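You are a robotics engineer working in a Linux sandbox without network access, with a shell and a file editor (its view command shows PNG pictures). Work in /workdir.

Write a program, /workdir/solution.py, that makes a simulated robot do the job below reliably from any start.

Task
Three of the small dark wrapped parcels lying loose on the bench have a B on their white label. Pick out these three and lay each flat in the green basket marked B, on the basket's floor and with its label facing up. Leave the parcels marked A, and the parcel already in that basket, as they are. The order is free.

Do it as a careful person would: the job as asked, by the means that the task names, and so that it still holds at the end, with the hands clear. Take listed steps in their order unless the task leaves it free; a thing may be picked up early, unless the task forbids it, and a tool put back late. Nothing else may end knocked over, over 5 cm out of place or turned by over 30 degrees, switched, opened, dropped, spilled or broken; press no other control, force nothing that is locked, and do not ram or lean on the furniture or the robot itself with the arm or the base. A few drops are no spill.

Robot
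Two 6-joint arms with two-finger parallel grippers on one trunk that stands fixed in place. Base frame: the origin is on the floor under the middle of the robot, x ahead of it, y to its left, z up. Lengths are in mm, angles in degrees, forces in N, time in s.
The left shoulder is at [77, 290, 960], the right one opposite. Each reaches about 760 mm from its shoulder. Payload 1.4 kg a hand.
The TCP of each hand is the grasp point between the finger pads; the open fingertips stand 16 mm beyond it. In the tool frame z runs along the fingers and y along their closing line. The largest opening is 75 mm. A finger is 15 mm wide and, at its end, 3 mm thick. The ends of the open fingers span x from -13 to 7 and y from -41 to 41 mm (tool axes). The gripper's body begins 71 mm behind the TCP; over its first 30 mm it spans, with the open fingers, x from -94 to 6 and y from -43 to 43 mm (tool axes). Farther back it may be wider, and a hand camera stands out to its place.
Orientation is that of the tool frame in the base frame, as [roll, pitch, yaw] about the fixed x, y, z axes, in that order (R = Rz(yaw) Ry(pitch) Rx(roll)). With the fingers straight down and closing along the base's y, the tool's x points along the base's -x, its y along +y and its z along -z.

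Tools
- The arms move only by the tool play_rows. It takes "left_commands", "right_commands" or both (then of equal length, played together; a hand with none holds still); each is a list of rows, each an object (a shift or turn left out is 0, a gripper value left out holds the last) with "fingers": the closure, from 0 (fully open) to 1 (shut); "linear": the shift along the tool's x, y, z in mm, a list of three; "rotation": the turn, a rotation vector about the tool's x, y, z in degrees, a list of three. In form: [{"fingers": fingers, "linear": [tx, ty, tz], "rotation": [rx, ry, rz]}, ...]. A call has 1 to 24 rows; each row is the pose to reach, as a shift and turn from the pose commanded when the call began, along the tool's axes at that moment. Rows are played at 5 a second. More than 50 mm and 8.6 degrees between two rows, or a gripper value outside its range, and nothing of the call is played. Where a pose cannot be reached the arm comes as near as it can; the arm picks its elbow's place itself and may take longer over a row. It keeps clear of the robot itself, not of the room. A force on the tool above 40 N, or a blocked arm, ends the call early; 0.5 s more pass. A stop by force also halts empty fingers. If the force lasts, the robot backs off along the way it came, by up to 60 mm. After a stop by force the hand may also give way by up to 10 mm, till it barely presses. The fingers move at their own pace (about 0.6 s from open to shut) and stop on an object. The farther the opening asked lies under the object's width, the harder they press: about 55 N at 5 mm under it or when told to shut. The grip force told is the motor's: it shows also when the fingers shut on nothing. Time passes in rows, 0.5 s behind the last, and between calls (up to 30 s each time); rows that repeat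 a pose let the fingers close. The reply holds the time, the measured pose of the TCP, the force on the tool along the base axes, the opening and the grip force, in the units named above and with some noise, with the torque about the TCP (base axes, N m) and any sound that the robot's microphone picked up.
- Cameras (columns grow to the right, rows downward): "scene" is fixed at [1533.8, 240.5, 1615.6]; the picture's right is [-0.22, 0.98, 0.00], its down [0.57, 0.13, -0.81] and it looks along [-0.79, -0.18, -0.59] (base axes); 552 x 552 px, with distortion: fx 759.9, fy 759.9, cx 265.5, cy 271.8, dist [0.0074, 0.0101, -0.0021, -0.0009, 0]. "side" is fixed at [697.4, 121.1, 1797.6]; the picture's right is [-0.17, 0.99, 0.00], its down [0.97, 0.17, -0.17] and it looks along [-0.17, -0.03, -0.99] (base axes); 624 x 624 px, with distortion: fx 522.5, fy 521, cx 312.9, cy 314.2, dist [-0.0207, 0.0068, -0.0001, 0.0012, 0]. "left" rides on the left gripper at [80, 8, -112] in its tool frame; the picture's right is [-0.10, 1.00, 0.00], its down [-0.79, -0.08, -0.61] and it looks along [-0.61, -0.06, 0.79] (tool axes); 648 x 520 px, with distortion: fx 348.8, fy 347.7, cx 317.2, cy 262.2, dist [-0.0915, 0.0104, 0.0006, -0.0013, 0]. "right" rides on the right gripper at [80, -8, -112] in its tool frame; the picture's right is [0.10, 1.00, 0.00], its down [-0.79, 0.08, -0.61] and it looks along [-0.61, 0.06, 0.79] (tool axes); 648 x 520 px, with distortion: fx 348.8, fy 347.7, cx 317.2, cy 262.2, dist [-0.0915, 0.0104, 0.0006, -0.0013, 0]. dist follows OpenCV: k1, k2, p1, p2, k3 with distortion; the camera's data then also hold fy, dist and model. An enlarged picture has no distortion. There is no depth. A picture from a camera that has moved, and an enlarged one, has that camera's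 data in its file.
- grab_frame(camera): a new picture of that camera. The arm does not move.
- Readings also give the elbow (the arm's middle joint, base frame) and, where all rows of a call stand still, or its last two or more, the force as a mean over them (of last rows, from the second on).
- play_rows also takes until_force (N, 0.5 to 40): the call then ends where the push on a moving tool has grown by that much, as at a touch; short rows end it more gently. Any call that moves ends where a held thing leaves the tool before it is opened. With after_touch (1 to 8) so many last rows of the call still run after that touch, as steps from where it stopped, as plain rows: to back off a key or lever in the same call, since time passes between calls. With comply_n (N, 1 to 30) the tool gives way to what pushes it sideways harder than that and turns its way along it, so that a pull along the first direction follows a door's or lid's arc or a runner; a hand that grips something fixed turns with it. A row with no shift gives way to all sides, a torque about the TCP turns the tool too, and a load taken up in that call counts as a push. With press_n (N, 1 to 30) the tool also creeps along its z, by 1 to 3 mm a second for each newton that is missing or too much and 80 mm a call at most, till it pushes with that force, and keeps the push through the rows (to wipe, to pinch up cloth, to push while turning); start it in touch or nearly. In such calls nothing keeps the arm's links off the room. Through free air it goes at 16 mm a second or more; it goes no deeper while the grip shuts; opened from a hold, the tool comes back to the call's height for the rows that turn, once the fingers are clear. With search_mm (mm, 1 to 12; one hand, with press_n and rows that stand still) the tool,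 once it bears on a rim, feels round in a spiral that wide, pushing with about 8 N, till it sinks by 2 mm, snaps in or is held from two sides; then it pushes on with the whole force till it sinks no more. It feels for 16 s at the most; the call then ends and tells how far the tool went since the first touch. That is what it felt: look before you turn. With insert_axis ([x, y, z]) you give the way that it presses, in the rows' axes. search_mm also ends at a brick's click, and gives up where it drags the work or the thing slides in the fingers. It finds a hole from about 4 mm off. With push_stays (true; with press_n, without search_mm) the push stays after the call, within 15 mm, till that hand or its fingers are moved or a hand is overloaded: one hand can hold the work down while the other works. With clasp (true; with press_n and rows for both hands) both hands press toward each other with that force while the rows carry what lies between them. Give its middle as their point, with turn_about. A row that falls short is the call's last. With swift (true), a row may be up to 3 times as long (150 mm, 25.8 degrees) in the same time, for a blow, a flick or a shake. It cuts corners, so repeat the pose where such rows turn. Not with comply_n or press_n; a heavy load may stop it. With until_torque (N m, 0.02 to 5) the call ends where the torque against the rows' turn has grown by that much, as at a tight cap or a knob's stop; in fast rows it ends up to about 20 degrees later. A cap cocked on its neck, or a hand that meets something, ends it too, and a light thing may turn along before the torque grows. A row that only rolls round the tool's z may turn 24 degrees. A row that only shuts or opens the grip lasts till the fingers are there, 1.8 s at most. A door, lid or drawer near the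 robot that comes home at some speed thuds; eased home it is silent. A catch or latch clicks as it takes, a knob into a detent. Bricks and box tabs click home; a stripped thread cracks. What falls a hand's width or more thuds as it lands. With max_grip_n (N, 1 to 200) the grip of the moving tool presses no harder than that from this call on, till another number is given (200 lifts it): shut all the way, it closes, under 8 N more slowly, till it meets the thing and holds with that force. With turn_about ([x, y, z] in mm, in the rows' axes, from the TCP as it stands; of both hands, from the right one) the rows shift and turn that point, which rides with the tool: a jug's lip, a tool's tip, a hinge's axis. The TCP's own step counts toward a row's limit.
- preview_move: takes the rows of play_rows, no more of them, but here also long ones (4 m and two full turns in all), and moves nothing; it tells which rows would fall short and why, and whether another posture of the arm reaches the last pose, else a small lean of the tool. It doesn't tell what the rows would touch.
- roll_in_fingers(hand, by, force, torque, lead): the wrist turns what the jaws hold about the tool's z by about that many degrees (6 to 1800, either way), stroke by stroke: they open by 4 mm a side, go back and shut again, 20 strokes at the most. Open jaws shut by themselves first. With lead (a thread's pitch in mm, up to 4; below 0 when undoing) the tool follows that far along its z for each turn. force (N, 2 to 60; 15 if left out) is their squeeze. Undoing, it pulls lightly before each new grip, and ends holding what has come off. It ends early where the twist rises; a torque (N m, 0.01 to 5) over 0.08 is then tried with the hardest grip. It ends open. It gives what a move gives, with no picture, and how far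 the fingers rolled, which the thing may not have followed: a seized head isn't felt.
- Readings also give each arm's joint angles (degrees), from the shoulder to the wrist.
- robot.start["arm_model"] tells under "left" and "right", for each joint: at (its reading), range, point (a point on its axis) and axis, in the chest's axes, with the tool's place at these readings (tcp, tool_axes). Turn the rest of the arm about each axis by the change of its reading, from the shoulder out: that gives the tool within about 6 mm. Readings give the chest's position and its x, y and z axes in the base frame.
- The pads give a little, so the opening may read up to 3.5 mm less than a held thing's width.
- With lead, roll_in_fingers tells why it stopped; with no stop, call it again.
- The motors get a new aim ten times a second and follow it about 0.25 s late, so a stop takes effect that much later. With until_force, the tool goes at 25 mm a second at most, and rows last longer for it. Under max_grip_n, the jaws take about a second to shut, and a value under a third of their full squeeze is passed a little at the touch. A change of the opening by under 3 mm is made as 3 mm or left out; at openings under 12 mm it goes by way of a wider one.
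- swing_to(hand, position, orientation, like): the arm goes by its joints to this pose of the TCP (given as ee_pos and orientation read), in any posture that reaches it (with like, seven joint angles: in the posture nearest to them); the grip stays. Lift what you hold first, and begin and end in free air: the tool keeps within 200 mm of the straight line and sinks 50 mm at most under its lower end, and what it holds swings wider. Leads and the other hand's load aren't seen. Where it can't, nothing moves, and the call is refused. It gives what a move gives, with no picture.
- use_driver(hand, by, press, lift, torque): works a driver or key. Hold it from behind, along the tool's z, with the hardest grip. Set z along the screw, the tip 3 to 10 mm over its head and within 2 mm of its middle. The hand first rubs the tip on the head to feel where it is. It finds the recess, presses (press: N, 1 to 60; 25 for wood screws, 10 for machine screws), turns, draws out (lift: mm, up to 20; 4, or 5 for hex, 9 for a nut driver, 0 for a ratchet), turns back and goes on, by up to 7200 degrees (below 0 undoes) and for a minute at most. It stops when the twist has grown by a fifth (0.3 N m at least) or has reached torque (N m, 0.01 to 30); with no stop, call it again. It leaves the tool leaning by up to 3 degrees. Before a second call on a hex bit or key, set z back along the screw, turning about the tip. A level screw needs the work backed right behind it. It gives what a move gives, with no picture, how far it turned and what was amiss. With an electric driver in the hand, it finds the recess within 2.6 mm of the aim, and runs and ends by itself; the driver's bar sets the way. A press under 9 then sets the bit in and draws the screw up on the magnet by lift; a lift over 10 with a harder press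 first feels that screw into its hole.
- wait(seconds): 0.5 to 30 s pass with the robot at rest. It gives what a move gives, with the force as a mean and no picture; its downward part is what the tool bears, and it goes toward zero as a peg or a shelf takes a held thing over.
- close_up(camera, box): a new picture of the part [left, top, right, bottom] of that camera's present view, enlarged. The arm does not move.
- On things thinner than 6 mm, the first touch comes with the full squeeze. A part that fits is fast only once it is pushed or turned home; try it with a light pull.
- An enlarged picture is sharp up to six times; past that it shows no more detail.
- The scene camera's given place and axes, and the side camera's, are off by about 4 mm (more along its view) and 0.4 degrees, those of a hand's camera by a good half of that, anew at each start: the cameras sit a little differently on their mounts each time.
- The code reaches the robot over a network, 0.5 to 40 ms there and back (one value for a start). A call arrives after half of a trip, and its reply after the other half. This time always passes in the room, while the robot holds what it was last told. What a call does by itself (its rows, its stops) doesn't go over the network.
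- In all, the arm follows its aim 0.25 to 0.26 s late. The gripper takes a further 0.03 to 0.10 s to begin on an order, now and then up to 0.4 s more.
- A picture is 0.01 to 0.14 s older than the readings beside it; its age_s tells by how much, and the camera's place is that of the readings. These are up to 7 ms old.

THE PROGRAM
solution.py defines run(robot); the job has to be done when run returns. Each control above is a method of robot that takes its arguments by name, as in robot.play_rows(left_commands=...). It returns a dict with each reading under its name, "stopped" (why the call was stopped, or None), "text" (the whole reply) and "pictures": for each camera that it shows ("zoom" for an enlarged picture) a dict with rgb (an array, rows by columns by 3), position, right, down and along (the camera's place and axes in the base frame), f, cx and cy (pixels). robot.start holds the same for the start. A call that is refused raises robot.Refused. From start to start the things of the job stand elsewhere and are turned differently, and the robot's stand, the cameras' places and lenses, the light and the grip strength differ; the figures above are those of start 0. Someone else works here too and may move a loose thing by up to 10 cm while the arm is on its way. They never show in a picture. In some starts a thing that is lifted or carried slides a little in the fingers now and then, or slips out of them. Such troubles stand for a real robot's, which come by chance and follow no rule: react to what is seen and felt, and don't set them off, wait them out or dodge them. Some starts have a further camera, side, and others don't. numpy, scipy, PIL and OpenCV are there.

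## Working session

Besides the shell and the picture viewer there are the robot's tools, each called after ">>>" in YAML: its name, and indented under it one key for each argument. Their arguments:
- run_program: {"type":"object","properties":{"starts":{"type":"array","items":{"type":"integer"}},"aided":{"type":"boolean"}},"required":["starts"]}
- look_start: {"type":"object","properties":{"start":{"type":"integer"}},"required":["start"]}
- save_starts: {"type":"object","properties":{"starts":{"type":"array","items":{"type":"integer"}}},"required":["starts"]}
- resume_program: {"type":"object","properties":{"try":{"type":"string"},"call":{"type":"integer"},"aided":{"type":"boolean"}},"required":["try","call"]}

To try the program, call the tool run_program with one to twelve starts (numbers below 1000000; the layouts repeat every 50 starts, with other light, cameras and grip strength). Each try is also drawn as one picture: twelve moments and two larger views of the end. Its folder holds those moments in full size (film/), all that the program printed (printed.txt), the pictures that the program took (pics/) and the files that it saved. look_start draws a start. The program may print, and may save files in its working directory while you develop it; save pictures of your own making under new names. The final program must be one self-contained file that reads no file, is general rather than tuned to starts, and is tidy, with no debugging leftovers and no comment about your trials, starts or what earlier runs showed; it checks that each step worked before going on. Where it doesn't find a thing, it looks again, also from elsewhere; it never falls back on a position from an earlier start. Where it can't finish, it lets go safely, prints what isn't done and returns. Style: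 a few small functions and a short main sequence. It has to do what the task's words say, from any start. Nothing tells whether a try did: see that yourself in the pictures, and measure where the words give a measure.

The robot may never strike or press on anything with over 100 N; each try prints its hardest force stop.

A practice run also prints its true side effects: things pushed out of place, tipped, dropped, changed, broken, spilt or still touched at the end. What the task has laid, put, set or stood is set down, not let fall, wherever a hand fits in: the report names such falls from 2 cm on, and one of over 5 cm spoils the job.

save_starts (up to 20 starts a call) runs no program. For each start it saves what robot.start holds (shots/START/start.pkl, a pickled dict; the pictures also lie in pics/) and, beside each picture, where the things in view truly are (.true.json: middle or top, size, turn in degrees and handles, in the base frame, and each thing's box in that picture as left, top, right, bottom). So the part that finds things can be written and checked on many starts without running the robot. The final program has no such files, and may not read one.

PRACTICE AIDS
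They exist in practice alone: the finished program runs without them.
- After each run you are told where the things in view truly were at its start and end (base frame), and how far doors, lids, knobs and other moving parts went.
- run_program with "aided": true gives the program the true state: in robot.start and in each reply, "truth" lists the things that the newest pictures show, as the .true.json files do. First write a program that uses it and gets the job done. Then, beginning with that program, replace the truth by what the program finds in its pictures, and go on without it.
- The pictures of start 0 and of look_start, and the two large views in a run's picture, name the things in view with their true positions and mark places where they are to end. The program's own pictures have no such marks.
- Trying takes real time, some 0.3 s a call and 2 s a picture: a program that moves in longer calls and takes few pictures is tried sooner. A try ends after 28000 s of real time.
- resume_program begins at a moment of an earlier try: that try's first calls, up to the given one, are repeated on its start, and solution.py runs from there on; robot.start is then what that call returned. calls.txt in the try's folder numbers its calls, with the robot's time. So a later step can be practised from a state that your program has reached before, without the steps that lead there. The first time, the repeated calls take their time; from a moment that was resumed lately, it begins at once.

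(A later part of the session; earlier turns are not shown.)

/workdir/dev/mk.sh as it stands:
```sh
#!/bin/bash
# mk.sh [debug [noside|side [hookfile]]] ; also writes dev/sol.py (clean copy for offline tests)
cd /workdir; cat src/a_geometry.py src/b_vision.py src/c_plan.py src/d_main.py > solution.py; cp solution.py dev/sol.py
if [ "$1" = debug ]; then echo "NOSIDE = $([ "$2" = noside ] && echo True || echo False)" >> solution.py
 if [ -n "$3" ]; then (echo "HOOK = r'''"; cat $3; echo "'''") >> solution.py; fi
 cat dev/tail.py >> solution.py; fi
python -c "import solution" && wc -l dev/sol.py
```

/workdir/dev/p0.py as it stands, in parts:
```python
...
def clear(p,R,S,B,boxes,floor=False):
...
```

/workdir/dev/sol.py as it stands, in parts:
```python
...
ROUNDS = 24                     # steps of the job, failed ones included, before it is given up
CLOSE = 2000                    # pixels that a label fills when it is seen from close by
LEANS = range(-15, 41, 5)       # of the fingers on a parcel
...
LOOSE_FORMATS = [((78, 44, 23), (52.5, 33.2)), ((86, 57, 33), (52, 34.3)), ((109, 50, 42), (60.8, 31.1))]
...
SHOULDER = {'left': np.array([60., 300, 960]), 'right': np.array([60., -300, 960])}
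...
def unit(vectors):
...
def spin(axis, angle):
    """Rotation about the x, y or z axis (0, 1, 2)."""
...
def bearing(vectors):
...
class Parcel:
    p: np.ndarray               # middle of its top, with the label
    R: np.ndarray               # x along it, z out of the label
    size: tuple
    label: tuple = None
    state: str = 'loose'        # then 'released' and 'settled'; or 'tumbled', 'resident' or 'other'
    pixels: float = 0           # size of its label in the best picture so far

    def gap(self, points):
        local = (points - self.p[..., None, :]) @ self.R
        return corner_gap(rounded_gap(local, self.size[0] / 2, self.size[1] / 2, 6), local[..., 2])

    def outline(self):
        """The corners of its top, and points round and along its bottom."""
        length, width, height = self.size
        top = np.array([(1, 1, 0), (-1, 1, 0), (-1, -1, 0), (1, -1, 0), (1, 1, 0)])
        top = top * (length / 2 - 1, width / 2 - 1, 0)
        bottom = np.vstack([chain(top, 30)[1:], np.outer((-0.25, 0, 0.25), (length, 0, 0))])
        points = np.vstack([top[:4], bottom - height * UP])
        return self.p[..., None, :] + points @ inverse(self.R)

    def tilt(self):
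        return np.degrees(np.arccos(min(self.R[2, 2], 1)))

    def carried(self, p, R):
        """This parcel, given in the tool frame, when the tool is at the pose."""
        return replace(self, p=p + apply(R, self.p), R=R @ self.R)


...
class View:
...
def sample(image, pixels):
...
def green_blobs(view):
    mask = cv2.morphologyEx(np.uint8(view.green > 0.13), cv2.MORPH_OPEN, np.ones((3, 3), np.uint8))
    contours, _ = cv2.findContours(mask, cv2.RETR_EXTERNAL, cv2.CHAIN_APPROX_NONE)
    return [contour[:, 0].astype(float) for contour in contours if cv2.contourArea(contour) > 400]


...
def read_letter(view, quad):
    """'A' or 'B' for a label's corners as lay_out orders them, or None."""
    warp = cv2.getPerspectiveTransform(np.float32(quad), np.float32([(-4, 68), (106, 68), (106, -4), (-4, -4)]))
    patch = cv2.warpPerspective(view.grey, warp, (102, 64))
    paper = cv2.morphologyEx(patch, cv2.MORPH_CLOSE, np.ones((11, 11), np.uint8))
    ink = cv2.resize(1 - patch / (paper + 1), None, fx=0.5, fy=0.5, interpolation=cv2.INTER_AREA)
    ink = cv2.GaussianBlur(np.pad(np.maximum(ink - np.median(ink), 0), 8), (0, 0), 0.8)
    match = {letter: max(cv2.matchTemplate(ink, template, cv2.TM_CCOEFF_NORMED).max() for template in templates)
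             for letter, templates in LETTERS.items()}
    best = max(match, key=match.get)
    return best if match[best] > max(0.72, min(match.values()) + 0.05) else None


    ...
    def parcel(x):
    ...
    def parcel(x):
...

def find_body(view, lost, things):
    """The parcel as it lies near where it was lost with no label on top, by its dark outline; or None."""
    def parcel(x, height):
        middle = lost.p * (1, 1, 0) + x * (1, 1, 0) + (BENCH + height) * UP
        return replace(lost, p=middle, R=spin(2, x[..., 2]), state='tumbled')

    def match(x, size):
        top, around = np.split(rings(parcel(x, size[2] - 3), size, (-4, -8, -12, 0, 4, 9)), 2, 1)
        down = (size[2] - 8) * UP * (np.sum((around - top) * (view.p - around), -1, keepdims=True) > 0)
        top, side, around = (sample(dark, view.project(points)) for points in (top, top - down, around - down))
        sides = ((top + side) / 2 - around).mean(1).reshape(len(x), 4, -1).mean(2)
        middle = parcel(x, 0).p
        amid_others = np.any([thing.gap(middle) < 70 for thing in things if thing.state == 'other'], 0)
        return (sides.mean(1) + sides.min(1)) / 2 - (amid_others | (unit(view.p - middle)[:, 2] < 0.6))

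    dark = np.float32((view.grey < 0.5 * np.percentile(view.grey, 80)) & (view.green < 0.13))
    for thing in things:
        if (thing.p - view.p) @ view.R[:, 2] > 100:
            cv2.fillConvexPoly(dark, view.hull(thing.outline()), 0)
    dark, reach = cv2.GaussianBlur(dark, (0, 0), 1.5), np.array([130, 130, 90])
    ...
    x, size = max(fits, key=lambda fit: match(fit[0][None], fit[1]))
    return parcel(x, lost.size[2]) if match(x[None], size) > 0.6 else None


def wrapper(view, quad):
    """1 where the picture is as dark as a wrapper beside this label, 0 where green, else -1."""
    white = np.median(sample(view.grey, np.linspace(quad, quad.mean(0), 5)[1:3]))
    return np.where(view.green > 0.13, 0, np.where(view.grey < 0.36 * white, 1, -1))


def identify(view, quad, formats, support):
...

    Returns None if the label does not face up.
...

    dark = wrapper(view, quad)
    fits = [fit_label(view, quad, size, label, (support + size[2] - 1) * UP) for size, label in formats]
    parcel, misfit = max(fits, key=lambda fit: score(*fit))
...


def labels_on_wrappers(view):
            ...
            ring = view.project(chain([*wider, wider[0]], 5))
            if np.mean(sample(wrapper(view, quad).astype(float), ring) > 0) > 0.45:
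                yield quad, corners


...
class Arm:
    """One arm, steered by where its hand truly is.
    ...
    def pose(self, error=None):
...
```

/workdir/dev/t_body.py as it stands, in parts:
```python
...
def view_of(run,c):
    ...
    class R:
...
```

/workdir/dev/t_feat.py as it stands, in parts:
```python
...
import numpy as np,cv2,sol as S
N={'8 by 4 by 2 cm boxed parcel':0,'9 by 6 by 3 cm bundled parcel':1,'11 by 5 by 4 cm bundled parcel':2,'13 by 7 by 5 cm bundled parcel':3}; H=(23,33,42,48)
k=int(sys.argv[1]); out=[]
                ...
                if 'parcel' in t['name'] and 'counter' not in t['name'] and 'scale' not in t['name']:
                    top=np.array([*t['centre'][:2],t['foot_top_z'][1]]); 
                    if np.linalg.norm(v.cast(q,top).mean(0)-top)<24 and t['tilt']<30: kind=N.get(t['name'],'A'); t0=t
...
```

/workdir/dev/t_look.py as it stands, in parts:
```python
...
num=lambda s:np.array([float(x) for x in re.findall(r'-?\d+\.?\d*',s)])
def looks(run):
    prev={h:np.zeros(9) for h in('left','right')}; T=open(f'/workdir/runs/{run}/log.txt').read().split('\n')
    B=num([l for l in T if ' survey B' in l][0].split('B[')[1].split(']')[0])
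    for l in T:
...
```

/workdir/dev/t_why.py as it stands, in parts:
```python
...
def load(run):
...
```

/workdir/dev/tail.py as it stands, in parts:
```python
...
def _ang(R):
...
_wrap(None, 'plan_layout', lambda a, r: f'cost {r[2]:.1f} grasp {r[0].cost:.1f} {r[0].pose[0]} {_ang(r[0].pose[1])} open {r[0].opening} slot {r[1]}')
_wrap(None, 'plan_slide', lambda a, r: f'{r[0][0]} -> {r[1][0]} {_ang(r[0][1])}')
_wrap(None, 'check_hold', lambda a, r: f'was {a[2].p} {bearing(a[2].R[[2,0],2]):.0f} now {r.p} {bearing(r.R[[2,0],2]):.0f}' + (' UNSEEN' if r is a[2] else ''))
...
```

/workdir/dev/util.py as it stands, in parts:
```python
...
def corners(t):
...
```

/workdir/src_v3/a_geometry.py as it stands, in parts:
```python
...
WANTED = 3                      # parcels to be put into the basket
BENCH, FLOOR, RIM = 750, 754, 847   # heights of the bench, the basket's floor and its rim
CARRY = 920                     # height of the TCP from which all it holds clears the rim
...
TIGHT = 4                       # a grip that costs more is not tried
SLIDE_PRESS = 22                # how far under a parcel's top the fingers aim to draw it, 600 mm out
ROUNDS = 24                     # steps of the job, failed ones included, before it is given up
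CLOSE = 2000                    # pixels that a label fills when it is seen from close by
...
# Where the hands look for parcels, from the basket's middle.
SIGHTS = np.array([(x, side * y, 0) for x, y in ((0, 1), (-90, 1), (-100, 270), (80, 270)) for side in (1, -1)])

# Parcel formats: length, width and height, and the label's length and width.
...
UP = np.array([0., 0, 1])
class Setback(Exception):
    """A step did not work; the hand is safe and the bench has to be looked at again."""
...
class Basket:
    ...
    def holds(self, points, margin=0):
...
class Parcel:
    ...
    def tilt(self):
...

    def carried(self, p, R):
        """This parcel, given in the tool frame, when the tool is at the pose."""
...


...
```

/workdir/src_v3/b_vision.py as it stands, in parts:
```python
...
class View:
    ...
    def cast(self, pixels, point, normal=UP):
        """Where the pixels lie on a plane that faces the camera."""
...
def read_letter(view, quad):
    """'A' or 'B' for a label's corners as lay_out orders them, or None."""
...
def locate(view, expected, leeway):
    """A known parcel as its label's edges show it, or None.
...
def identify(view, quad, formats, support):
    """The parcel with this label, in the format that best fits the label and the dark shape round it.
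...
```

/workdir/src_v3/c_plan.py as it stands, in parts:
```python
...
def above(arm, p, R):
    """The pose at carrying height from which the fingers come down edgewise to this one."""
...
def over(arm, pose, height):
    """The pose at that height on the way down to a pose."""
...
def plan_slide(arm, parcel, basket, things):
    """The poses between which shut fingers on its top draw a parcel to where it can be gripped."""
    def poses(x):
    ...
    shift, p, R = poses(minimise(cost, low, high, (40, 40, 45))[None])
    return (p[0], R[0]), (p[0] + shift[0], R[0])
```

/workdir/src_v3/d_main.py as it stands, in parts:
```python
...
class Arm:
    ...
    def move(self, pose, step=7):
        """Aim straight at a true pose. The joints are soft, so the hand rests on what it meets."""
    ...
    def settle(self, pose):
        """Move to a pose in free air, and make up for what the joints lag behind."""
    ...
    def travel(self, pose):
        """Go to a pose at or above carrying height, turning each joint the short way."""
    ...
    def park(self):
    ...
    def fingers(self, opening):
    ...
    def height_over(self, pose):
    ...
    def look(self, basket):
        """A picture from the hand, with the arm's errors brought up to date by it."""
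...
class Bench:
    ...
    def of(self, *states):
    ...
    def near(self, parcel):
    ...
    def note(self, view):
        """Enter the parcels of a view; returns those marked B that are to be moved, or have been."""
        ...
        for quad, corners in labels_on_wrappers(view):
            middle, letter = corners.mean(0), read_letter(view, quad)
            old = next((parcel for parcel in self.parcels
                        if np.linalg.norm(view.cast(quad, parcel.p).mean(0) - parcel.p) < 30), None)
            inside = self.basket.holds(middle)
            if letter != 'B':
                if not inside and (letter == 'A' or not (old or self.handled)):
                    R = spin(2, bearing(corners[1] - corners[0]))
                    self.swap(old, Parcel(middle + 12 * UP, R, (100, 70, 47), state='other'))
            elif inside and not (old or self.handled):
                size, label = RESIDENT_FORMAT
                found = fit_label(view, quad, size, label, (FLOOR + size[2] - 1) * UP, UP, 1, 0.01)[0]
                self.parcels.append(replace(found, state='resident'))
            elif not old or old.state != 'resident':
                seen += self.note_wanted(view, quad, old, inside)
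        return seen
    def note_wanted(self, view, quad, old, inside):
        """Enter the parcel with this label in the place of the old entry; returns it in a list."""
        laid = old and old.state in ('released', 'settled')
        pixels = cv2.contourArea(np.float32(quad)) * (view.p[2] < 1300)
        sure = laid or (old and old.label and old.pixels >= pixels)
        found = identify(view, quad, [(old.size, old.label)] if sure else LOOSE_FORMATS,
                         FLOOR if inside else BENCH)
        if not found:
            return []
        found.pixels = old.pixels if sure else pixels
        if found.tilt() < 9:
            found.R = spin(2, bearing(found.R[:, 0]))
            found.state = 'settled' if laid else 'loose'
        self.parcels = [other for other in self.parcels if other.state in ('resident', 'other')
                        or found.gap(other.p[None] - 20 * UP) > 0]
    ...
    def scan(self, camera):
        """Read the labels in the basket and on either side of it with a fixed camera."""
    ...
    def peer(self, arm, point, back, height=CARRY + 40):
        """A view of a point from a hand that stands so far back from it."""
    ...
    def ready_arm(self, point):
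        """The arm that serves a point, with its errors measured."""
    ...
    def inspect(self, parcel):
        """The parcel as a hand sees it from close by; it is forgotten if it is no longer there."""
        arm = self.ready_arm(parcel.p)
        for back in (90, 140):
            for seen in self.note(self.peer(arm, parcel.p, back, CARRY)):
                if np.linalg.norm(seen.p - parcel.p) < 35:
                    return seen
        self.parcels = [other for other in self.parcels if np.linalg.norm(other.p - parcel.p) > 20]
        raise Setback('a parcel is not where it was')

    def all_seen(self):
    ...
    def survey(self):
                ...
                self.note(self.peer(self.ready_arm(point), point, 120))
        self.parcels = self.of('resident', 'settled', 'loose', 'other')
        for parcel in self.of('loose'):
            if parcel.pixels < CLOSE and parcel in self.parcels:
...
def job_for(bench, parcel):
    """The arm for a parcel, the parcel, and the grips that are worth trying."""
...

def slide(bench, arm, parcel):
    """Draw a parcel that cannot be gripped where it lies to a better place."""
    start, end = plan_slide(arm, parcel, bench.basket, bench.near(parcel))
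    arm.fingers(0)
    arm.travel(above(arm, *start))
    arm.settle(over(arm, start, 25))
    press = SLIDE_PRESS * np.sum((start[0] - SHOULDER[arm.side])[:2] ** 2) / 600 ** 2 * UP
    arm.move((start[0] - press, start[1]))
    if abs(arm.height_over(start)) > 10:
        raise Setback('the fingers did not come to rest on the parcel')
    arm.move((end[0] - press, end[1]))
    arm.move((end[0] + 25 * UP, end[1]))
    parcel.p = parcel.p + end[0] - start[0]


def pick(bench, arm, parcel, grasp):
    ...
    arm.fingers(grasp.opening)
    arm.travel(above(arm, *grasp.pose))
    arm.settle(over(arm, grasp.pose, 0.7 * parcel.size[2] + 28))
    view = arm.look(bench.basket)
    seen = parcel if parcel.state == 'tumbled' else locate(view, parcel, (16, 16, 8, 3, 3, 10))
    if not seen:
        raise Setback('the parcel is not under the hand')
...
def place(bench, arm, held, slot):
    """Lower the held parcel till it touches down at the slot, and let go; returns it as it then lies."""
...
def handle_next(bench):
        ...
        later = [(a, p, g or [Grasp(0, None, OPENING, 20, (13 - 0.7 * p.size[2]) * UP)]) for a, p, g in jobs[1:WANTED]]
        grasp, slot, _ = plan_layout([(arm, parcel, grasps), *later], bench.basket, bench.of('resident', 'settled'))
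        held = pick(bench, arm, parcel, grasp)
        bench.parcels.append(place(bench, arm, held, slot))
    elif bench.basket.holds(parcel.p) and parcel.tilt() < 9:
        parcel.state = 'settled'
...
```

View /workdir/dev/v1.png

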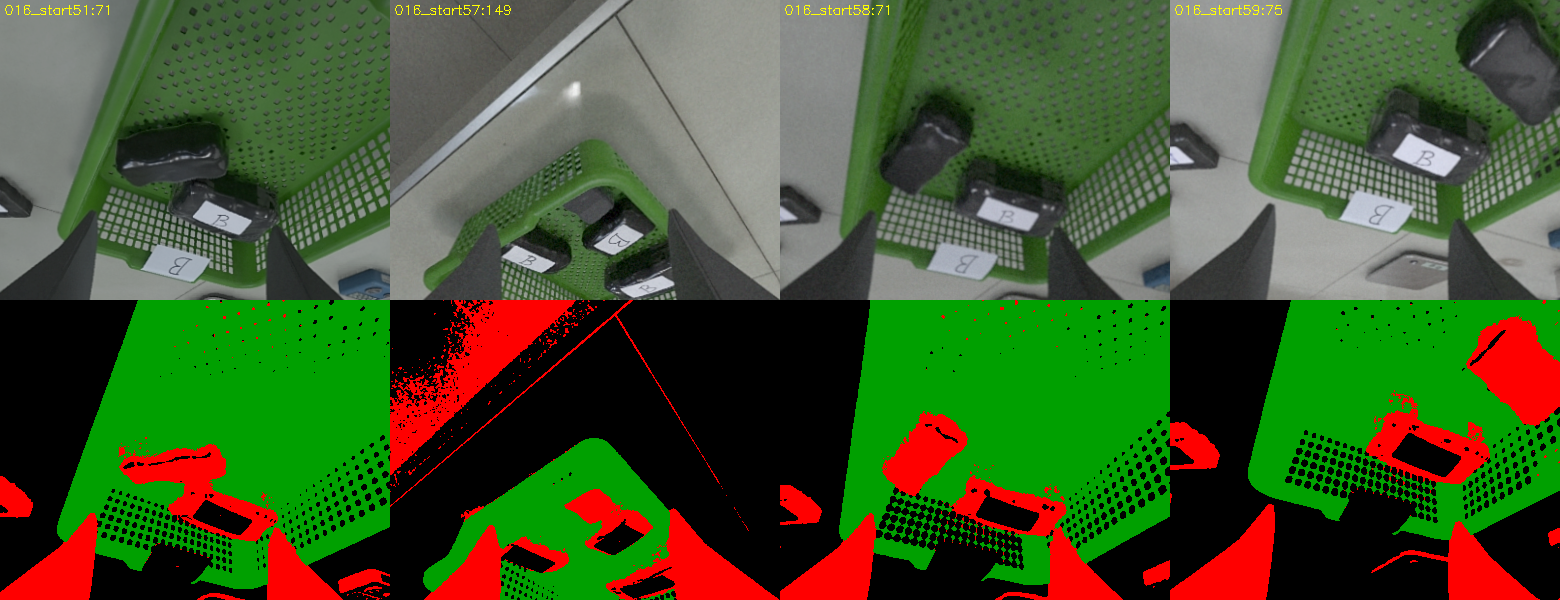

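```bash
cd /workdir && python - <<'E'
def sub(path, old, new):
    s=open(path).read(); assert s.count(old)==1,(path,old,s.count(old)); open(path,'w').write(s.replace(old,new))
V='src/b_vision.py'; M='src/d_main.py'; G='src/a_geometry.py'
sub(V,"""    warp = cv2.getPerspectiveTransform(np.float32(quad), np.float32([(-4, 68), (106, 68), (106, -4), (-4, -4)]))
    patch = cv2.warpPerspective(view.grey, warp, (102, 64))
""","""    upright = np.float32([(-2, 70), (108, 70), (108, -2), (-2, -2)])
    patch = cv2.warpPerspective(view.grey, cv2.getPerspectiveTransform(np.float32(quad), upright), (106, 68))
""")
sub(V,'''def wrapper(view, quad):
    """1 where the picture is as dark as a wrapper beside this label, 0 where green, else -1."""
    white = np.median(sample(view.grey, np.linspace(quad, quad.mean(0), 5)[1:3]))
    return np.where(view.green > 0.13, 0, np.where(view.grey < 0.36 * white, 1, -1))
''','''def wrapper(view, quad, shade):
    """1 where the picture is darker than that share of the label's white, 0 where green, else -1."""
    white = np.median(sample(view.grey, np.linspace(quad, quad.mean(0), 5)[1:3]))
    return np.where(view.green > GREEN, 0., np.where(view.grey < shade * white, 1, -1))
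''')
sub(V,"dark = wrapper(view, quad)\n","dark = wrapper(view, quad, 0.36)\n")
sub(V,"sample(wrapper(view, quad).astype(float), ring)","sample(wrapper(view, quad, 0.45), ring)")
sub(V,"""    dark = np.float32((view.grey < 0.5 * np.percentile(view.grey, 80)) & (view.green < 0.13))
""","""    dark = np.float32(view.grey < np.where(view.green > GREEN, 0.2, 0.5) * np.percentile(view.grey, 80))
""")
s=open(V).read().replace("view.green > 0.13","view.green > GREEN"); open(V,'w').write(s)
sub(G,"CLOSE = 2000 ","GREEN = 0.13                    # how much greener than red and blue the basket is at least\nFLAT = 9                        # a parcel whose label is tilted by less lies flat\nCLOSE = 2000 ")
E
dev/mk.sh; cat dev/t_body.py; cat > dev/t_body2.py <<'E'
# find_body on logged views of the drop harness, with the truth as the known things
import sys,re; sys.path.insert(0,'/workdir')
import numpy as np,cv2,sol as S,t_why as W
src=open('/workdir/dev/sol.py').read(); fb=src[src.index('def find_body'):src.index('def wrapper')]
N={'8 by 4 by 2 cm boxed parcel':0,'9 by 6 by 3 cm bundled parcel':1,'11 by 5 by 4 cm bundled parcel':2}
def variant(th):
    g=dict(S.__dict__); exec(fb.replace('GREEN, 0.2,',f'GREEN, {th},').replace("return parcel(x, lost.size[2]) if match(x[None], size) > 0.6 else None","return parcel(x, lost.size[2]), float(match(x[None], size)[0])"),g); return g['find_body']
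for run in sys.argv[2:]:
    L,T=W.load(run); calls=[int(l.split()[0]) for l in T if re.match(r' *\d+ +\d+ find_body',l)][:9]
    drop=[int(l.split()[0]) for l in T if ' DROP ' in l][0]; known={}
    for n,k,r in L[:calls[0]]:
        for t in r.get('truth',[]):
            if t['name'] in N: known[N[t['name']]]=t
            if t['name']=='basket' and t['centre'][0]<700: Bt=np.array(t['centre'][:2])
    B=[W.num(l.split('B[')[1].split(']')[0]) for l in T if ' survey B' in l][0]; off=np.r_[B-Bt,0]
    mk=lambda k,t:S.Parcel(np.array([*t['centre'][:2],t['foot_top_z'][1]])+off,S.spin(2,t['yaw']),*S.LOOSE_FORMATS[k])
    things=[mk(k,t) for k,t in known.items() if t['tilt']<45]+[S.Parcel(np.r_[B+(85,36),802],S.spin(2,90),(131,71,48),state='resident')]
    lost=[mk(k,t) for k,t in known.items() if t['tilt']>=45]
    if not lost: print(run,'none tumbled'); continue
    for th in map(float,sys.argv[1].split(',')):
        f=variant(th); row=[]
        for c in calls:
            p,m=f(W.view_of(run,c),lost[0],things); row.append(f"{m:.2f}/{np.linalg.norm((p.p-lost[0].p)[:2]):.0f}/{(S.bearing(p.R[:,0])-S.bearing(lost[0].R[:,0])+90)%180-90:.0f}")
        print(run,th,lost[0].p[:2]-B,' '.join(row),flush=True)
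E
cd dev; export OMP_NUM_THREADS=1; (python t_body2.py 0,0.15,0.22,0.3 016_start5{1,7,0} > s1.txt 2>&1 & python t_body2.py 0,0.15,0.22,0.3 016_start5{8,9,3} > s2.txt 2>&1; wait); cat s1.txt s2.txt
```

```text
1174 dev/sol.py
# t_body.py run:call:size:x:y ... silhouettes in logged hand pictures
import sys,re,time; sys.path.insert(0,'/workdir/dev')
import numpy as np,cv2,sol as S
from pv import pic,cache
from t_look import looks
def view_of(run,c):
    for cc,side,prev,err,a,B in looks(run):
        if cc==c: break
    p=pic(run,c)
    class R:
        start=[r for n,k,r in cache[run][:c-1] if n=='play_rows'][-1]
        def grab_frame(camera): return {'pictures':{camera:p}}
    arm=S.Arm(R,side); arm.error=err; arm.cov=np.eye(9)*.5
    return arm.look(S.Basket(np.r_[B,0],np.eye(3))),p
if __name__=='__main__':
  mm=S.minimise; X=[]; ims=[]
  def m(cost,*a):
      x=mm(cost,*a); X.append(x); print('   ',x,'%.2f'%-cost(x[None])[0]); return x
  S.minimise=m
  for a in sys.argv[1:]:
    run,c,sz,x,y=a.split(':'); v,p=view_of(run,int(c)); size,label=S.LOOSE_FORMATS[int(sz)]
    t=time.time(); print(a); f=S.find_body(v,S.Parcel(np.array([float(x),float(y),800]),np.eye(3),size,label),[])
    print(f and (f.p,S.bearing(f.R[:,0])),'%.1fs'%(time.time()-t))
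    im=(255*(cv2.undistort(p['rgb'],v.K,np.array(p['dist'],float))/255.)**.7).astype(np.uint8)[...,::-1].copy()
    for x,sz3 in zip(X[-2:],np.array(size)[[(0,1,2),(0,2,1)],]):
        P=S.Parcel(np.array([float(a.split(':')[3])+x[0],float(y)+x[1],750+sz3[2]]),S.spin(2,x[2]),sz3)
        cv2.polylines(im,[cv2.convexHull(np.int32(v.project(P.outline())))],True,(0,0,255) if sz3[1]>sz3[2] else (255,255,0),1)
    cv2.putText(im,a,(4,14),0,.5,(0,255,255)); ims.append(cv2.resize(im,(486,390),interpolation=cv2.INTER_AREA))
  while len(ims)%3: ims.append(0*ims[0])
  cv2.imwrite('/workdir/dev/v1.png',np.vstack([np.hstack(ims[i:i+3]) for i in range(0,len(ims),3)]))
016_start51 0.0 [ 43. -53.] 0.38/12/4 0.32/13/5 0.42/4/3 0.51/10/2 0.43/7/4 0.39/15/-1 0.40/12/9 0.26/77/60 0.12/175/13
016_start51 0.15 [ 43. -53.] 0.57/22/23 0.48/16/24 0.57/8/12 0.71/5/-1 0.59/6/10 0.63/3/-1 0.57/19/17 0.29/21/21 0.21/54/-43
016_start51 0.22 [ 43. -53.] 0.57/23/24 0.48/16/22 0.62/12/11 0.75/3/1 0.61/7/13 0.69/5/0 0.59/18/17 0.30/22/21 0.22/37/-20
016_start51 0.3 [ 43. -53.] 0.57/23/25 0.48/14/24 0.61/12/12 0.72/3/0 0.61/9/10 0.68/2/-1 0.58/13/23 0.26/77/60 0.22/73/-43
016_start57 0.0 [-99.  52.] 0.34/10/-40 0.49/131/0 0.53/8/10 0.08/142/0 0.16/17/46 0.50/16/-52 0.35/143/29 0.37/135/69 0.16/157/-48
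016_start57 0.15 [-99.  52.] 0.36/10/-41 0.49/129/0 0.54/74/-48 0.08/142/0 0.16/17/46 0.50/15/-52 0.35/143/29 0.37/135/69 0.16/157/-48
016_start57 0.22 [-99.  52.] 0.44/12/-47 0.49/130/-0 0.59/73/-47 0.09/163/0 0.16/17/46 0.49/16/-53 0.35/142/30 0.37/138/69 0.16/157/-47
016_start57 0.3 [-99.  52.] 0.47/13/-47 0.49/128/-0 0.57/72/-47 0.37/113/-70 0.14/18/43 0.48/16/-52 0.38/13/-39 0.37/130/69 0.23/123/-56
016_start50 0.0 [-111.  377.] 0.49/18/17 0.79/5/-1 0.41/98/-24 0.03/170/-89 0.00/147/-48 -0.60/32/-80 0.00/144/86 0.09/172/61 0.77/1/2
016_start50 0.15 [-111.  377.] 0.49/18/17 0.79/5/-1 0.41/98/-24 0.03/170/-89 0.00/147/-48 -0.60/32/-80 0.00/144/86 0.09/172/61 0.77/1/2
016_start50 0.22 [-111.  377.] 0.49/18/17 0.79/5/-1 0.41/98/-24 0.03/170/-89 0.00/168/74 -0.60/32/-80 0.00/144/86 0.09/172/61 0.77/1/2
016_start50 0.3 [-111.  377.] 0.49/18/17 0.79/5/-1 0.41/98/-24 0.03/170/-89 0.01/129/29 -0.60/32/-80 0.00/144/86 0.09/172/61 0.77/1/2
016_start58 0.0 [ 52. -75.] 0.54/10/-3 0.51/2/-2 0.54/9/-4 0.49/10/4 0.56/8/-2 0.37/15/12 0.55/11/-1 0.35/7/10 0.19/42/-59
016_start58 0.15 [ 52. -75.] 0.72/2/-5 0.60/2/-5 0.49/9/-6 0.53/12/12 0.54/2/-6 0.44/20/13 0.70/2/-5 0.37/27/9 0.18/48/-68
016_start58 0.22 [ 52. -75.] 0.76/2/-5 0.62/2/-6 0.46/10/-6 0.59/6/11 0.53/9/-8 0.59/6/3 0.75/1/-4 0.37/31/10 0.17/55/-67
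016_start58 0.3 [ 52. -75.] 0.73/6/-1 0.59/2/-7 0.39/2/-10 0.51/10/12 0.49/8/-8 0.67/6/-2 0.70/6/-2 0.37/7/12 0.23/83/46
016_start59 0.0 [-24.  44.] 0.49/10/-2 0.50/30/10 0.52/11/-3 0.22/30/69 0.45/5/3 0.32/11/-17 0.52/7/-2 0.45/15/-11 0.02/149/16
016_start59 0.15 [-24.  44.] 0.68/7/-0 0.52/5/-5 0.65/7/0 0.22/30/66 0.50/8/10 0.46/20/-36 0.69/5/-2 0.55/16/2 0.03/146/20
016_start59 0.22 [-24.  44.] 0.72/4/3 0.53/4/-8 0.62/1/8 0.22/27/72 0.50/10/14 0.50/23/-36 0.75/2/-1 0.56/14/3 0.05/121/85
016_start59 0.3 [-24.  44.] 0.71/3/3 0.52/8/-9 0.58/1/8 0.24/27/66 0.48/11/13 0.49/4/-3 0.75/2/0 0.57/14/10 0.09/143/-78
016_start53 0.0 [-60. 246.] 0.87/6/-2 0.85/6/1
016_start53 0.15 [-60. 246.] 0.88/6/-2 0.85/6/-0
016_start53 0.22 [-60. 246.] 0.88/6/-2 0.85/6/-0
016_start53 0.3 [-60. 246.] 0.88/6/-2 0.85/6/-0
```

```bash
cd /workdir/dev && cat > t_slide.py <<'E'
import sys,re,os; sys.path.insert(0,'/workdir')
import numpy as np,sol as S,t_why as W
np.set_printoptions(suppress=True,precision=0,linewidth=200,sign=' ')
N=('8 by 4 by 2 cm boxed parcel','9 by 6 by 3 cm bundled parcel','11 by 5 by 4 cm bundled parcel')
for run in map(os.path.basename,sys.argv[1:]):
    if 'plan_slide' not in open(f'/workdir/runs/{run}/log.txt').read(): continue
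    W.cache.clear(); L,T=W.load(run); errs={}; start=None
    for l in T:
        if ' survey B' in l: B=W.num(l.split('B[')[1].split(']')[0])
        if ' look ' in l: side=l.split()[3]; err=W.num(l.split('err')[1].split('agree')[0])
        if 'plan_slide' in l: n=W.num(l.split('plan_slide')[1]); start,end,ang=n[:3],n[3:6],n[6:9]; c0=int(l.split()[0])
        if start is not None and re.match(r' *\d+ +\d+ slide ',l):
            c=int(l.split()[0]); cs=[i for i in range(c0,c) if L[i][0]=='play_rows']
            rows=lambda i:len(L[i][1][side+'_commands'])
            Bt=[t['centre'] for n_,k,r in L for t in r.get('truth',[]) if t['name']=='basket' and t['centre'][0]<700][0]; off=np.r_[B-Bt[:2],0]
            drag=max(cs[-3:-1],key=rows); drag=drag-1 if rows(drag-1)==24 else drag; out=[]
            rad=S.unit((start-S.SHOULDER[side])*(1,1,0)); F=np.array([rad,np.cross(S.UP,rad),S.UP])
            for i in (drag-2,drag-1,c-2):
                class R: start=L[i][2]
                arm=S.Arm(R,side); arm.error=err; p,Rr=arm.pose(); tip=p+Rr@(5,0,16)
                ts=[np.array([*t['centre'][:2],t['foot_top_z'][1]])+off for t in L[i][2]['truth'] if t['name'] in N]; t=min(ts,key=lambda t:np.linalg.norm(t-start)) if ts else np.full(3,np.nan)
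                out.append((F@(p-start),F@(tip-t),t))
            print(run,side[0],ang,'hover',out[0][0],'pressed',out[1][0],'tip-top',out[1][1],'moved',F@(out[1][2]-out[0][2]),'end tip-top',out[2][1],'Fz',L[drag-1][2][side+'_ft_force'][2]); start=None
E
OMP_NUM_THREADS=1 python t_slide.py ../runs/009_* ../runs/014_* ../runs/015_* ../runs/016_*; cd ..; grep -h -E '\. [lr] 3 1\.0 ' runs/0{09,10,11,12,13,14,15,16}_*/log.txt | sed -E 's/.* w ([0-9.]+) .*/\1/' | sort -n | awk '$1>5{c[int($1+.5)]++} END{for(k=0;k<80;k++) if(c[k]) printf "%d:%d ",k,c[k]; print ""}'
```

```text
009_start0 l [ 91.   6. -30.] hover [-14.   1.  26.] pressed [10.  2. -5.] tip-top [-2.  3. -2.] moved [ 18.   1.   0.] end tip-top [-2.  3. -2.] Fz 4.6
009_start10 l [ 14.  55. -25.] hover [-3. 10. 27.] pressed [15.  7. -4.] tip-top [24.  7. -4.] moved [ 1. -1.  0.] end tip-top [22. 10. -6.] Fz 4.0
009_start3 l [ 85.   6. -29.] hover [-13.  -2.  26.] pressed [14. -0. -0.] tip-top [ 5. -2.  3.] moved [ 20.   1.   0.] end tip-top [ 0. -2.  3.] Fz 5.0
009_start9 l [ 86.   5. -31.] hover [-14.  -1.  26.] pressed [12.  1. -1.] tip-top [-1.  2. -0.] moved [ 20.   1.   0.] end tip-top [-5. -1. -1.] Fz 4.6
014_start18 l [-98.   5.  35.] hover [-19.   1.  21.] pressed [12. -1.  1.] tip-top [ 3.  3.  1.] moved [20. -1.  0.] end tip-top [ 1.  3.  1.] Fz 4.6
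014_start19 l [ 76.   6. -27.] hover [-10.  -1.  26.] pressed [ 12.   0.   2.] tip-top [ 6. -0.  2.] moved [ 18.   0.   0.] end tip-top [ 3. -2.  1.] Fz 4.4
015_start28 r [-79.   5.  15.] hover [-5.  1. 33.] pressed [-7.  0. 25.] tip-top [-3. 12. 23.] moved [ 0.  0.  0.] end tip-top [ 1.  9. -4.] Fz 1.7
016_start53 l [ 90.   5. -29.] hover [-13.  -0.  21.] pressed [12.  0. -3.] tip-top [ 3. -0. -0.] moved [19. -0.  0.] end tip-top [-1. -0. -0.] Fz 2.7
016_start57 l [ 78.   5. -19.] hover [-8.  0. 26.] pressed [ 11.   0.   5.] tip-top [ 1. -5.  6.] moved [17. -0.  0.] end tip-top [-0. -4.  5.] Fz 6.6
016_start57 l [54.  5. -5.] hover [  1.   1.  28.] pressed [-2.  0. 24.] tip-top [ 1. -2. 24.] moved [ 0.  0.  0.] end tip-top [-2.  2.  2.] Fz 0.3
016_start60 r [-95.   6.  35.] hover [-19.   0.  21.] pressed [14. -1.  4.] tip-top [ 4.  1.  4.] moved [29. -0.  0.] end tip-top [-138.   -1.  -38.] Fz 6.0
016_start60 r [-97.   6.  35.] hover [-18.   3.  25.] pressed [ 14.   2.   4.] tip-top [ 3.  3.  4.] moved [29. -1.  0.] end tip-top [-154.    3.  -37.] Fz 5.1
016_start60 r [-1. 51. -1.] hover [  1.   1.  26.] pressed [13. -3. -5.] tip-top [36. -6. -6.] moved [-3.  2.  0.] end tip-top [35. -5. -7.] Fz 2.4
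016_start60 l [-30.  55.  19.] hover [-4. -9. 26.] pressed [11. -3. -1.] tip-top [21. -3.  1.] moved [ 0.  0.  0.] end tip-top [-165.   35.  -32.] Fz 4.5
22:1 26:1 42:13 43:41 44:6 45:1 47:1 50:37 51:13 52:3 53:2 56:23 57:20 58:4 59:2 
```

```bash
cd /workdir && python - <<'E'
def sub(path, old, new):
    s=open(path).read(); assert s.count(old)==1,(path,old,s.count(old)); open(path,'w').write(s.replace(old,new))
V='src/b_vision.py'; M='src/d_main.py'; G='src/a_geometry.py'; P='src/c_plan.py'
sub(V,"GREEN, 0.2, 0.5)","GREEN, 0.22, 0.5)")
sub(G,"SLIDE_PRESS = 22                # how far under a parcel's top the fingers aim to draw it, 600 mm out\n",
      "SLIDE_PRESS = 32                # how far under a parcel's top the fingers aim to draw it, 600 mm out\nSPLAY = 0.45                    # the share of that by which the soft arm then gives way outward\n")
sub(G,"""SIGHTS = np.array([(x, side * y, 0) for x, y in ((0, 1), (-90, 1), (-100, 270), (80, 270)) for side in (1, -1)])
""","""SIGHTS = np.array([(x, side * y, 0) for x, y in ((0, 1), (70, 1), (-90, 1), (-100, 270), (80, 270))
                   for side in (1, -1)])
""")
sub(M,"""            middle, letter = corners.mean(0), read_letter(view, quad)
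            old = next((parcel for parcel in self.parcels
                        if np.linalg.norm(view.cast(quad, parcel.p).mean(0) - parcel.p) < 30), None)
            inside = self.basket.holds(middle)
            if letter != 'B':
""","""            old = next((parcel for parcel in self.parcels
                        if np.linalg.norm(view.cast(quad, parcel.p).mean(0) - parcel.p) < 30), None)
            if old in self.of('resident', 'settled'):
                continue
            middle = corners.mean(0)
            inside = self.basket.holds(middle)
            letter = 'B' if old in self.of('released') else read_letter(view, quad)
            if letter != 'B':
""")
sub(M,"""            elif not old or old.state != 'resident':
""","""            else:
""")
sub(M,"""        laid = old and old.state in ('released', 'settled')
        pixels = cv2.contourArea(np.float32(quad)) * (view.p[2] < 1300)
        sure = laid or (old and old.label and old.pixels >= pixels)
        found = identify(view, quad, [(old.size, old.label)] if sure else LOOSE_FORMATS,
                         FLOOR if inside else BENCH)
        if not found:
            return []
        found.pixels = old.pixels if sure else pixels
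        if found.tilt() < 9:
            found.R = spin(2, bearing(found.R[:, 0]))
            found.state = 'settled' if laid else 'loose'
""","""        laid = old in self.of('released')
        pixels = cv2.contourArea(np.float32(quad)) * (view.p[2] < 1300)
        sure = laid or (old and old.label and old.pixels >= pixels)
        like = old if sure else self.handled if inside else None
        found = identify(view, quad, [(like.size, like.label)] if like else LOOSE_FORMATS,
                         FLOOR if inside else BENCH)
        if not found:
            return []
        found.pixels = old.pixels if sure else pixels * found.flat()
        if found.flat():
            found.R = spin(2, bearing(found.R[:, 0]))
        if laid:
            found.state = 'settled' if found.flat() else 'released'
""")
sub(G,"""    def carried(self, p, R):""","""    def flat(self):
        return self.tilt() < 9

    def carried(self, p, R):""")
sub(G,"FLAT = 9                        # a parcel whose label is tilted by less lies flat\n","")
sub(M,"""        arm = self.ready_arm(parcel.p)
        for back in (90, 140):
            for seen in self.note(self.peer(arm, parcel.p, back, CARRY)):
                if np.linalg.norm(seen.p - parcel.p) < 35:
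                    return seen
        self.parcels = [other for other in self.parcels if np.linalg.norm(other.p - parcel.p) > 20]
        raise Setback('a parcel is not where it was')
""","""        arm, seen = self.ready_arm(parcel.p), None
        for back in (90, 20, 140):
            if not (seen and seen.flat()):
                found = self.note(self.peer(arm, parcel.p, back, CARRY))
                seen = next((each for each in found if np.linalg.norm(each.p - parcel.p) < 35), seen)
        if not seen:
            self.parcels = [other for other in self.parcels if np.linalg.norm(other.p - parcel.p) > 20]
            raise Setback('a parcel is not where it was')
        return seen
""")
sub(M,"""        self.parcels = self.of('resident', 'settled', 'loose', 'other')
""","""        for parcel in self.of('released'):
            if not parcel.flat():
                parcel.state = 'loose'
        if len(self.of('loose', 'settled')) >= WANTED:
            self.parcels = self.of('resident', 'settled', 'loose', 'other')
""")
sub(M,"""def slide(bench, arm, parcel):
    \"\"\"Draw a parcel that cannot be gripped where it lies to a better place.\"\"\"
    start, end = plan_slide(arm, parcel, bench.basket, bench.near(parcel))
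    arm.fingers(0)
    arm.travel(above(arm, *start))
    arm.settle(over(arm, start, 25))
    press = SLIDE_PRESS * np.sum((start[0] - SHOULDER[arm.side])[:2] ** 2) / 600 ** 2 * UP
    arm.move((start[0] - press, start[1]))
    if abs(arm.height_over(start)) > 10:
        raise Setback('the fingers did not come to rest on the parcel')
    arm.move((end[0] - press, end[1]))
    arm.move((end[0] + 25 * UP, end[1]))
    parcel.p = parcel.p + end[0] - start[0]
""","""def hover(bench, arm, parcel, pose, height):
    \"\"\"Bring the hand so high over a pose at the parcel; returns the parcel as seen from there, or None.\"\"\"
    arm.travel(above(arm, *pose))
    arm.settle(over(arm, pose, height))
    view = arm.look(bench.basket)
    return parcel if parcel.state == 'tumbled' else locate(view, parcel, (16, 16, 8, 3, 3, 10))


def slide(bench, arm, parcel):
    \"\"\"Draw a parcel that cannot be gripped where it lies to a better place.\"\"\"
    (p, R), shift = plan_slide(arm, parcel, bench.basket, bench.near(parcel))
    arm.fingers(0)
    p = p + (hover(bench, arm, parcel, (p, R), 55) or parcel).p - parcel.p
    reach = (p - SHOULDER[arm.side]) * (1, 1, 0)
    press = SLIDE_PRESS * (reach @ reach) / 600 ** 2 * (UP + SPLAY * unit(reach))
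    arm.settle(over(arm, (p, R), 20))
    arm.move((p, R))
    arm.move((p - press, R))
    if abs(arm.height_over((p, R))) > 10:
        raise Setback('the fingers did not come to rest on the parcel')
    arm.move((p + shift - press, R))
    arm.move((p + shift + 25 * UP, R))
    parcel.p = parcel.p + shift


def grip(arm, parcel, opening):
    \"\"\"Shut the fingers on a parcel. A width that belongs to another format corrects what it is taken for.\"\"\"
    arm.fingers(0)
    width, tumbled = arm.width(), parcel.state == 'tumbled'
    if abs(width - parcel.size[1]) > 5 and not (tumbled and abs(width - parcel.size[2]) < 5):
        for size, label in LOOSE_FORMATS:
            if abs(width - size[1]) < 3 and not tumbled:
                parcel.size, parcel.label, parcel.pixels = size, label, np.inf
        arm.fingers(opening)
        raise Setback('the fingers did not shut to the width of the parcel')
""")
sub(M,"""    arm.travel(above(arm, *grasp.pose))
    arm.settle(over(arm, grasp.pose, 0.7 * parcel.size[2] + 28))
    view = arm.look(bench.basket)
    seen = parcel if parcel.state == 'tumbled' else locate(view, parcel, (16, 16, 8, 3, 3, 10))
""","""    seen = hover(bench, arm, parcel, grasp.pose, 0.7 * parcel.size[2] + 28)
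""")
sub(M,"""    arm.fingers(0)
    if not parcel.size[2] - 8 < arm.width() < parcel.size[1] + 8:
        arm.fingers(grasp.opening)
        raise Setback('the fingers did not shut on the parcel')
""","""    grip(arm, parcel, grasp.opening)
""")
sub(M,"bench.basket, bench.of('resident', 'settled'))","bench.basket, bench.of('resident', 'settled', 'released'))")
sub(M,"parcel.tilt() < 9:","parcel.flat():")
sub(P,'''"""The poses between which shut fingers on its top draw a parcel to where it can be gripped."""''','''"""The pose of shut fingers on a parcel's top, and the shift that draws it to where it can be gripped."""''')
sub(P,"    return (p[0], R[0]), (p[0] + shift[0], R[0])\n","    return (p[0], R[0]), shift[0]\n")
sub('dev/tail.py',"f'{r[0][0]} -> {r[1][0]} {_ang(r[0][1])}'","f'{r[0][0]} -> {r[0][0] + r[1]} {_ang(r[0][1])}'")
E
grep -h -B8 -E '\. [lr] 3 1\.0 .* w (2[0-9]|4[67]|5[239])\.' runs/0{09,10,11,12,13,14,15,16}_*/log.txt | grep -E 'locate|find_body <|3 1\.0 ' | sed -E 's/ +/ /g; s/\[[^]]*\]//g' | paste - - | cut -c1-120 | head -20
cat > dev/h4.py <<'E'
# harness: only slides the far parcels, several times
def step(bench):
    bench.scan('scene')
    for parcel in sorted(bench.of('loose'), key=lambda p: -p.size[0]):
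        bench.ready_arm(parcel.p)
        arm, parcel, grasps = job_for(bench, bench.inspect(parcel))
        if not grasps:
            slide(bench, arm, parcel); arm.park()
    raise KeyboardInterrupt
E
dev/mk.sh debug side dev/h4.py; sed -n '185,189p' runs/016_start60/calls.txt
```

```text
 28 36 . l 3 1.0  F  w 59.1 17.3 	 85 140 . r 3 1.0  F  w 52.9 21.0 
 69 116 find_body <tumbled 78  y-46 t0> 	 77 128 . l 3 1.0  F  w 22.3 50.0 
 182 308 . r 3 1.0  F  w 25.5 16.6 	 24 42 locate <loose 109  y102 t1> 
 29 49 . r 3 1.0  F  w 52.6 19.6 	 72 104 locate <loose 109  y148 t13> 
 77 112 . l 3 1.0  F  w 47.2 18.5 	
1205 dev/sol.py
185 342.1 s play_rows
186 342.1 s grab_frame
187 343.6 s play_rows
188 343.6 s grab_frame
189 352.0 s play_rows
```

>>> resume_program:
  try: "016_start60"
  call: 171
  aided: true

```text
start 60: the program ran to its end; ended at 317 s after 1 calls; force stops 0; side effects: none; picture: runs/017_start60/film.png
truly, at the start (base frame, mm): 8 by 4 by 2 cm boxed parcel middle [489.0, 180.0, 762.0], turned 160.0 degrees; basket middle [640.0, -70.0, 800.0], turned -90.0 degrees; 9 by 6 by 3 cm bundled parcel middle [750.0, 173.0, 767.0], turned 127.0 degrees; 11 by 5 by 4 cm bundled parcel middle [619.0, -316.0, 771.0], turned -127.0 degrees; unsealed soft mailer middle [570.0, 518.0, 765.0], turned -90.0 degrees
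truly, at the end (base frame, mm): 8 by 4 by 2 cm boxed parcel middle [553.0, -145.0, 765.0], turned -4.0 degrees; basket middle [640.0, -70.0, 800.0], turned -90.0 degrees; 9 by 6 by 3 cm bundled parcel middle [750.0, 173.0, 767.0], turned 127.0 degrees; 11 by 5 by 4 cm bundled parcel middle [713.0, -307.0, 771.0], turned -126.0 degrees; 10 by 3 by 7 cm boxed parcel middle [765.0, -363.0, 783.0], turned -160.0 degrees; 11 by 7 by 5 cm bundled parcel middle [788.0, -425.0, 779.0], turned -143.0 degrees; 13 by 6 by 4 cm bundled parcel middle [726.0, -491.0, 772.0], turned -62.0 degrees; 8 by 6 by 2 cm boxed parcel middle [892.0, -284.0, 761.0], turned -56.0 degrees; 11 by 7 by 3 cm soft parcel middle [832.0, -464.0, 763.0], turned -133.0 degrees; 13 by 7 by 5 cm bundled parcel middle [725.0, -34.0, 778.0], turned -90.0 degrees; unsealed soft mailer middle [570.0, 518.0, 765.0], turned -90.0 degrees; 8 by 6 by 3 cm boxed parcel middle [1033.0, -342.0, 763.0], turned -145.0 degrees
truly, parts that move: parcel counter add key slides from 0 (shut) to 2 (open) mm: -0 at the start, -0 to -0 on the way, -0 at the end; parcel counter clear key slides from 0 (shut) to 2 (open) mm: -0 at the start, -0 to -0 on the way, -0 at the end; label printer print key slides from 0 (shut) to 2 (open) mm: -0 at the start, -0 to -0 on the way, -0 at the end; label printer power key slides from 0 (shut) to 2 (open) mm: -0 at the start, -0 to -0 on the way, -0 at the end; parcel scale tare button slides from 0 (shut) to 2 (open) mm: -0 at the start, -0 to -0 on the way, -0 at the end; label printer lid turns from 0 (shut) to 105 (open) degrees: -0 at the start, -0 to -0 on the way, -0 at the end; top pedestal drawer slides from 0 (shut) to 455 (open) mm: 0 at the start, 0 to 0 on the way, 0 at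 the end
Traceback (most recent call last):
  File "solution.py", line 1283, in run
    try: _run(rec)
         ~~~~^^^^^
  File "solution.py", line 1193, in run
    if not step(bench):
           ~~~~^^^^^^^
  File "<string>", line 4, in step
  File "solution.py", line 935, in scan
    view = self.watch_basket(camera)
  File "solution.py", line 923, in watch_basket
    found = find_basket(view, self.basket, self.camera_errors[camera])
                                           ~~~~~~~~~~~~~~~~~~^^^^^^^^
KeyError: 'scene'
```

```bash
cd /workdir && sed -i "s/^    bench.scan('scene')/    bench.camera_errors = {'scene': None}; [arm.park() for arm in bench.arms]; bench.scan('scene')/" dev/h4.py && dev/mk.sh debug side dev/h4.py
```

```text
1205 dev/sol.py
```

>>> resume_program:
  try: "016_start60"
  call: 171
  aided: true

```text
start 60: the program ran to its end; ended at 399 s after 45 calls; force stops 0; side effects: none; picture: runs/018_start60/film.png
truly, at the start (base frame, mm): 8 by 4 by 2 cm boxed parcel middle [489.0, 180.0, 762.0], turned 160.0 degrees; basket middle [640.0, -70.0, 800.0], turned -90.0 degrees; 9 by 6 by 3 cm bundled parcel middle [750.0, 173.0, 767.0], turned 127.0 degrees; 11 by 5 by 4 cm bundled parcel middle [619.0, -316.0, 771.0], turned -127.0 degrees; unsealed soft mailer middle [570.0, 518.0, 765.0], turned -90.0 degrees
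truly, at the end (base frame, mm): 8 by 4 by 2 cm boxed parcel middle [553.0, -145.0, 765.0], turned -4.0 degrees; basket middle [640.0, -70.0, 800.0], turned -90.0 degrees; 9 by 6 by 3 cm bundled parcel middle [596.0, 240.0, 767.0], turned 127.0 degrees; 11 by 5 by 4 cm bundled parcel middle [548.0, -311.0, 771.0], turned -130.0 degrees; unsealed soft mailer middle [570.0, 518.0, 765.0], turned -90.0 degrees
truly, parts that move: parcel counter add key slides from 0 (shut) to 2 (open) mm: -0 at the start, -0 to -0 on the way, -0 at the end; parcel counter clear key slides from 0 (shut) to 2 (open) mm: -0 at the start, -0 to -0 on the way, -0 at the end; label printer print key slides from 0 (shut) to 2 (open) mm: -0 at the start, -0 to -0 on the way, -0 at the end; label printer power key slides from 0 (shut) to 2 (open) mm: -0 at the start, -0 to -0 on the way, -0 at the end; parcel scale tare button slides from 0 (shut) to 2 (open) mm: -0 at the start, -0 to -0 on the way, -0 at the end; label printer lid turns from 0 (shut) to 105 (open) degrees: -0 at the start, -0 to -0 on the way, -0 at the end
```

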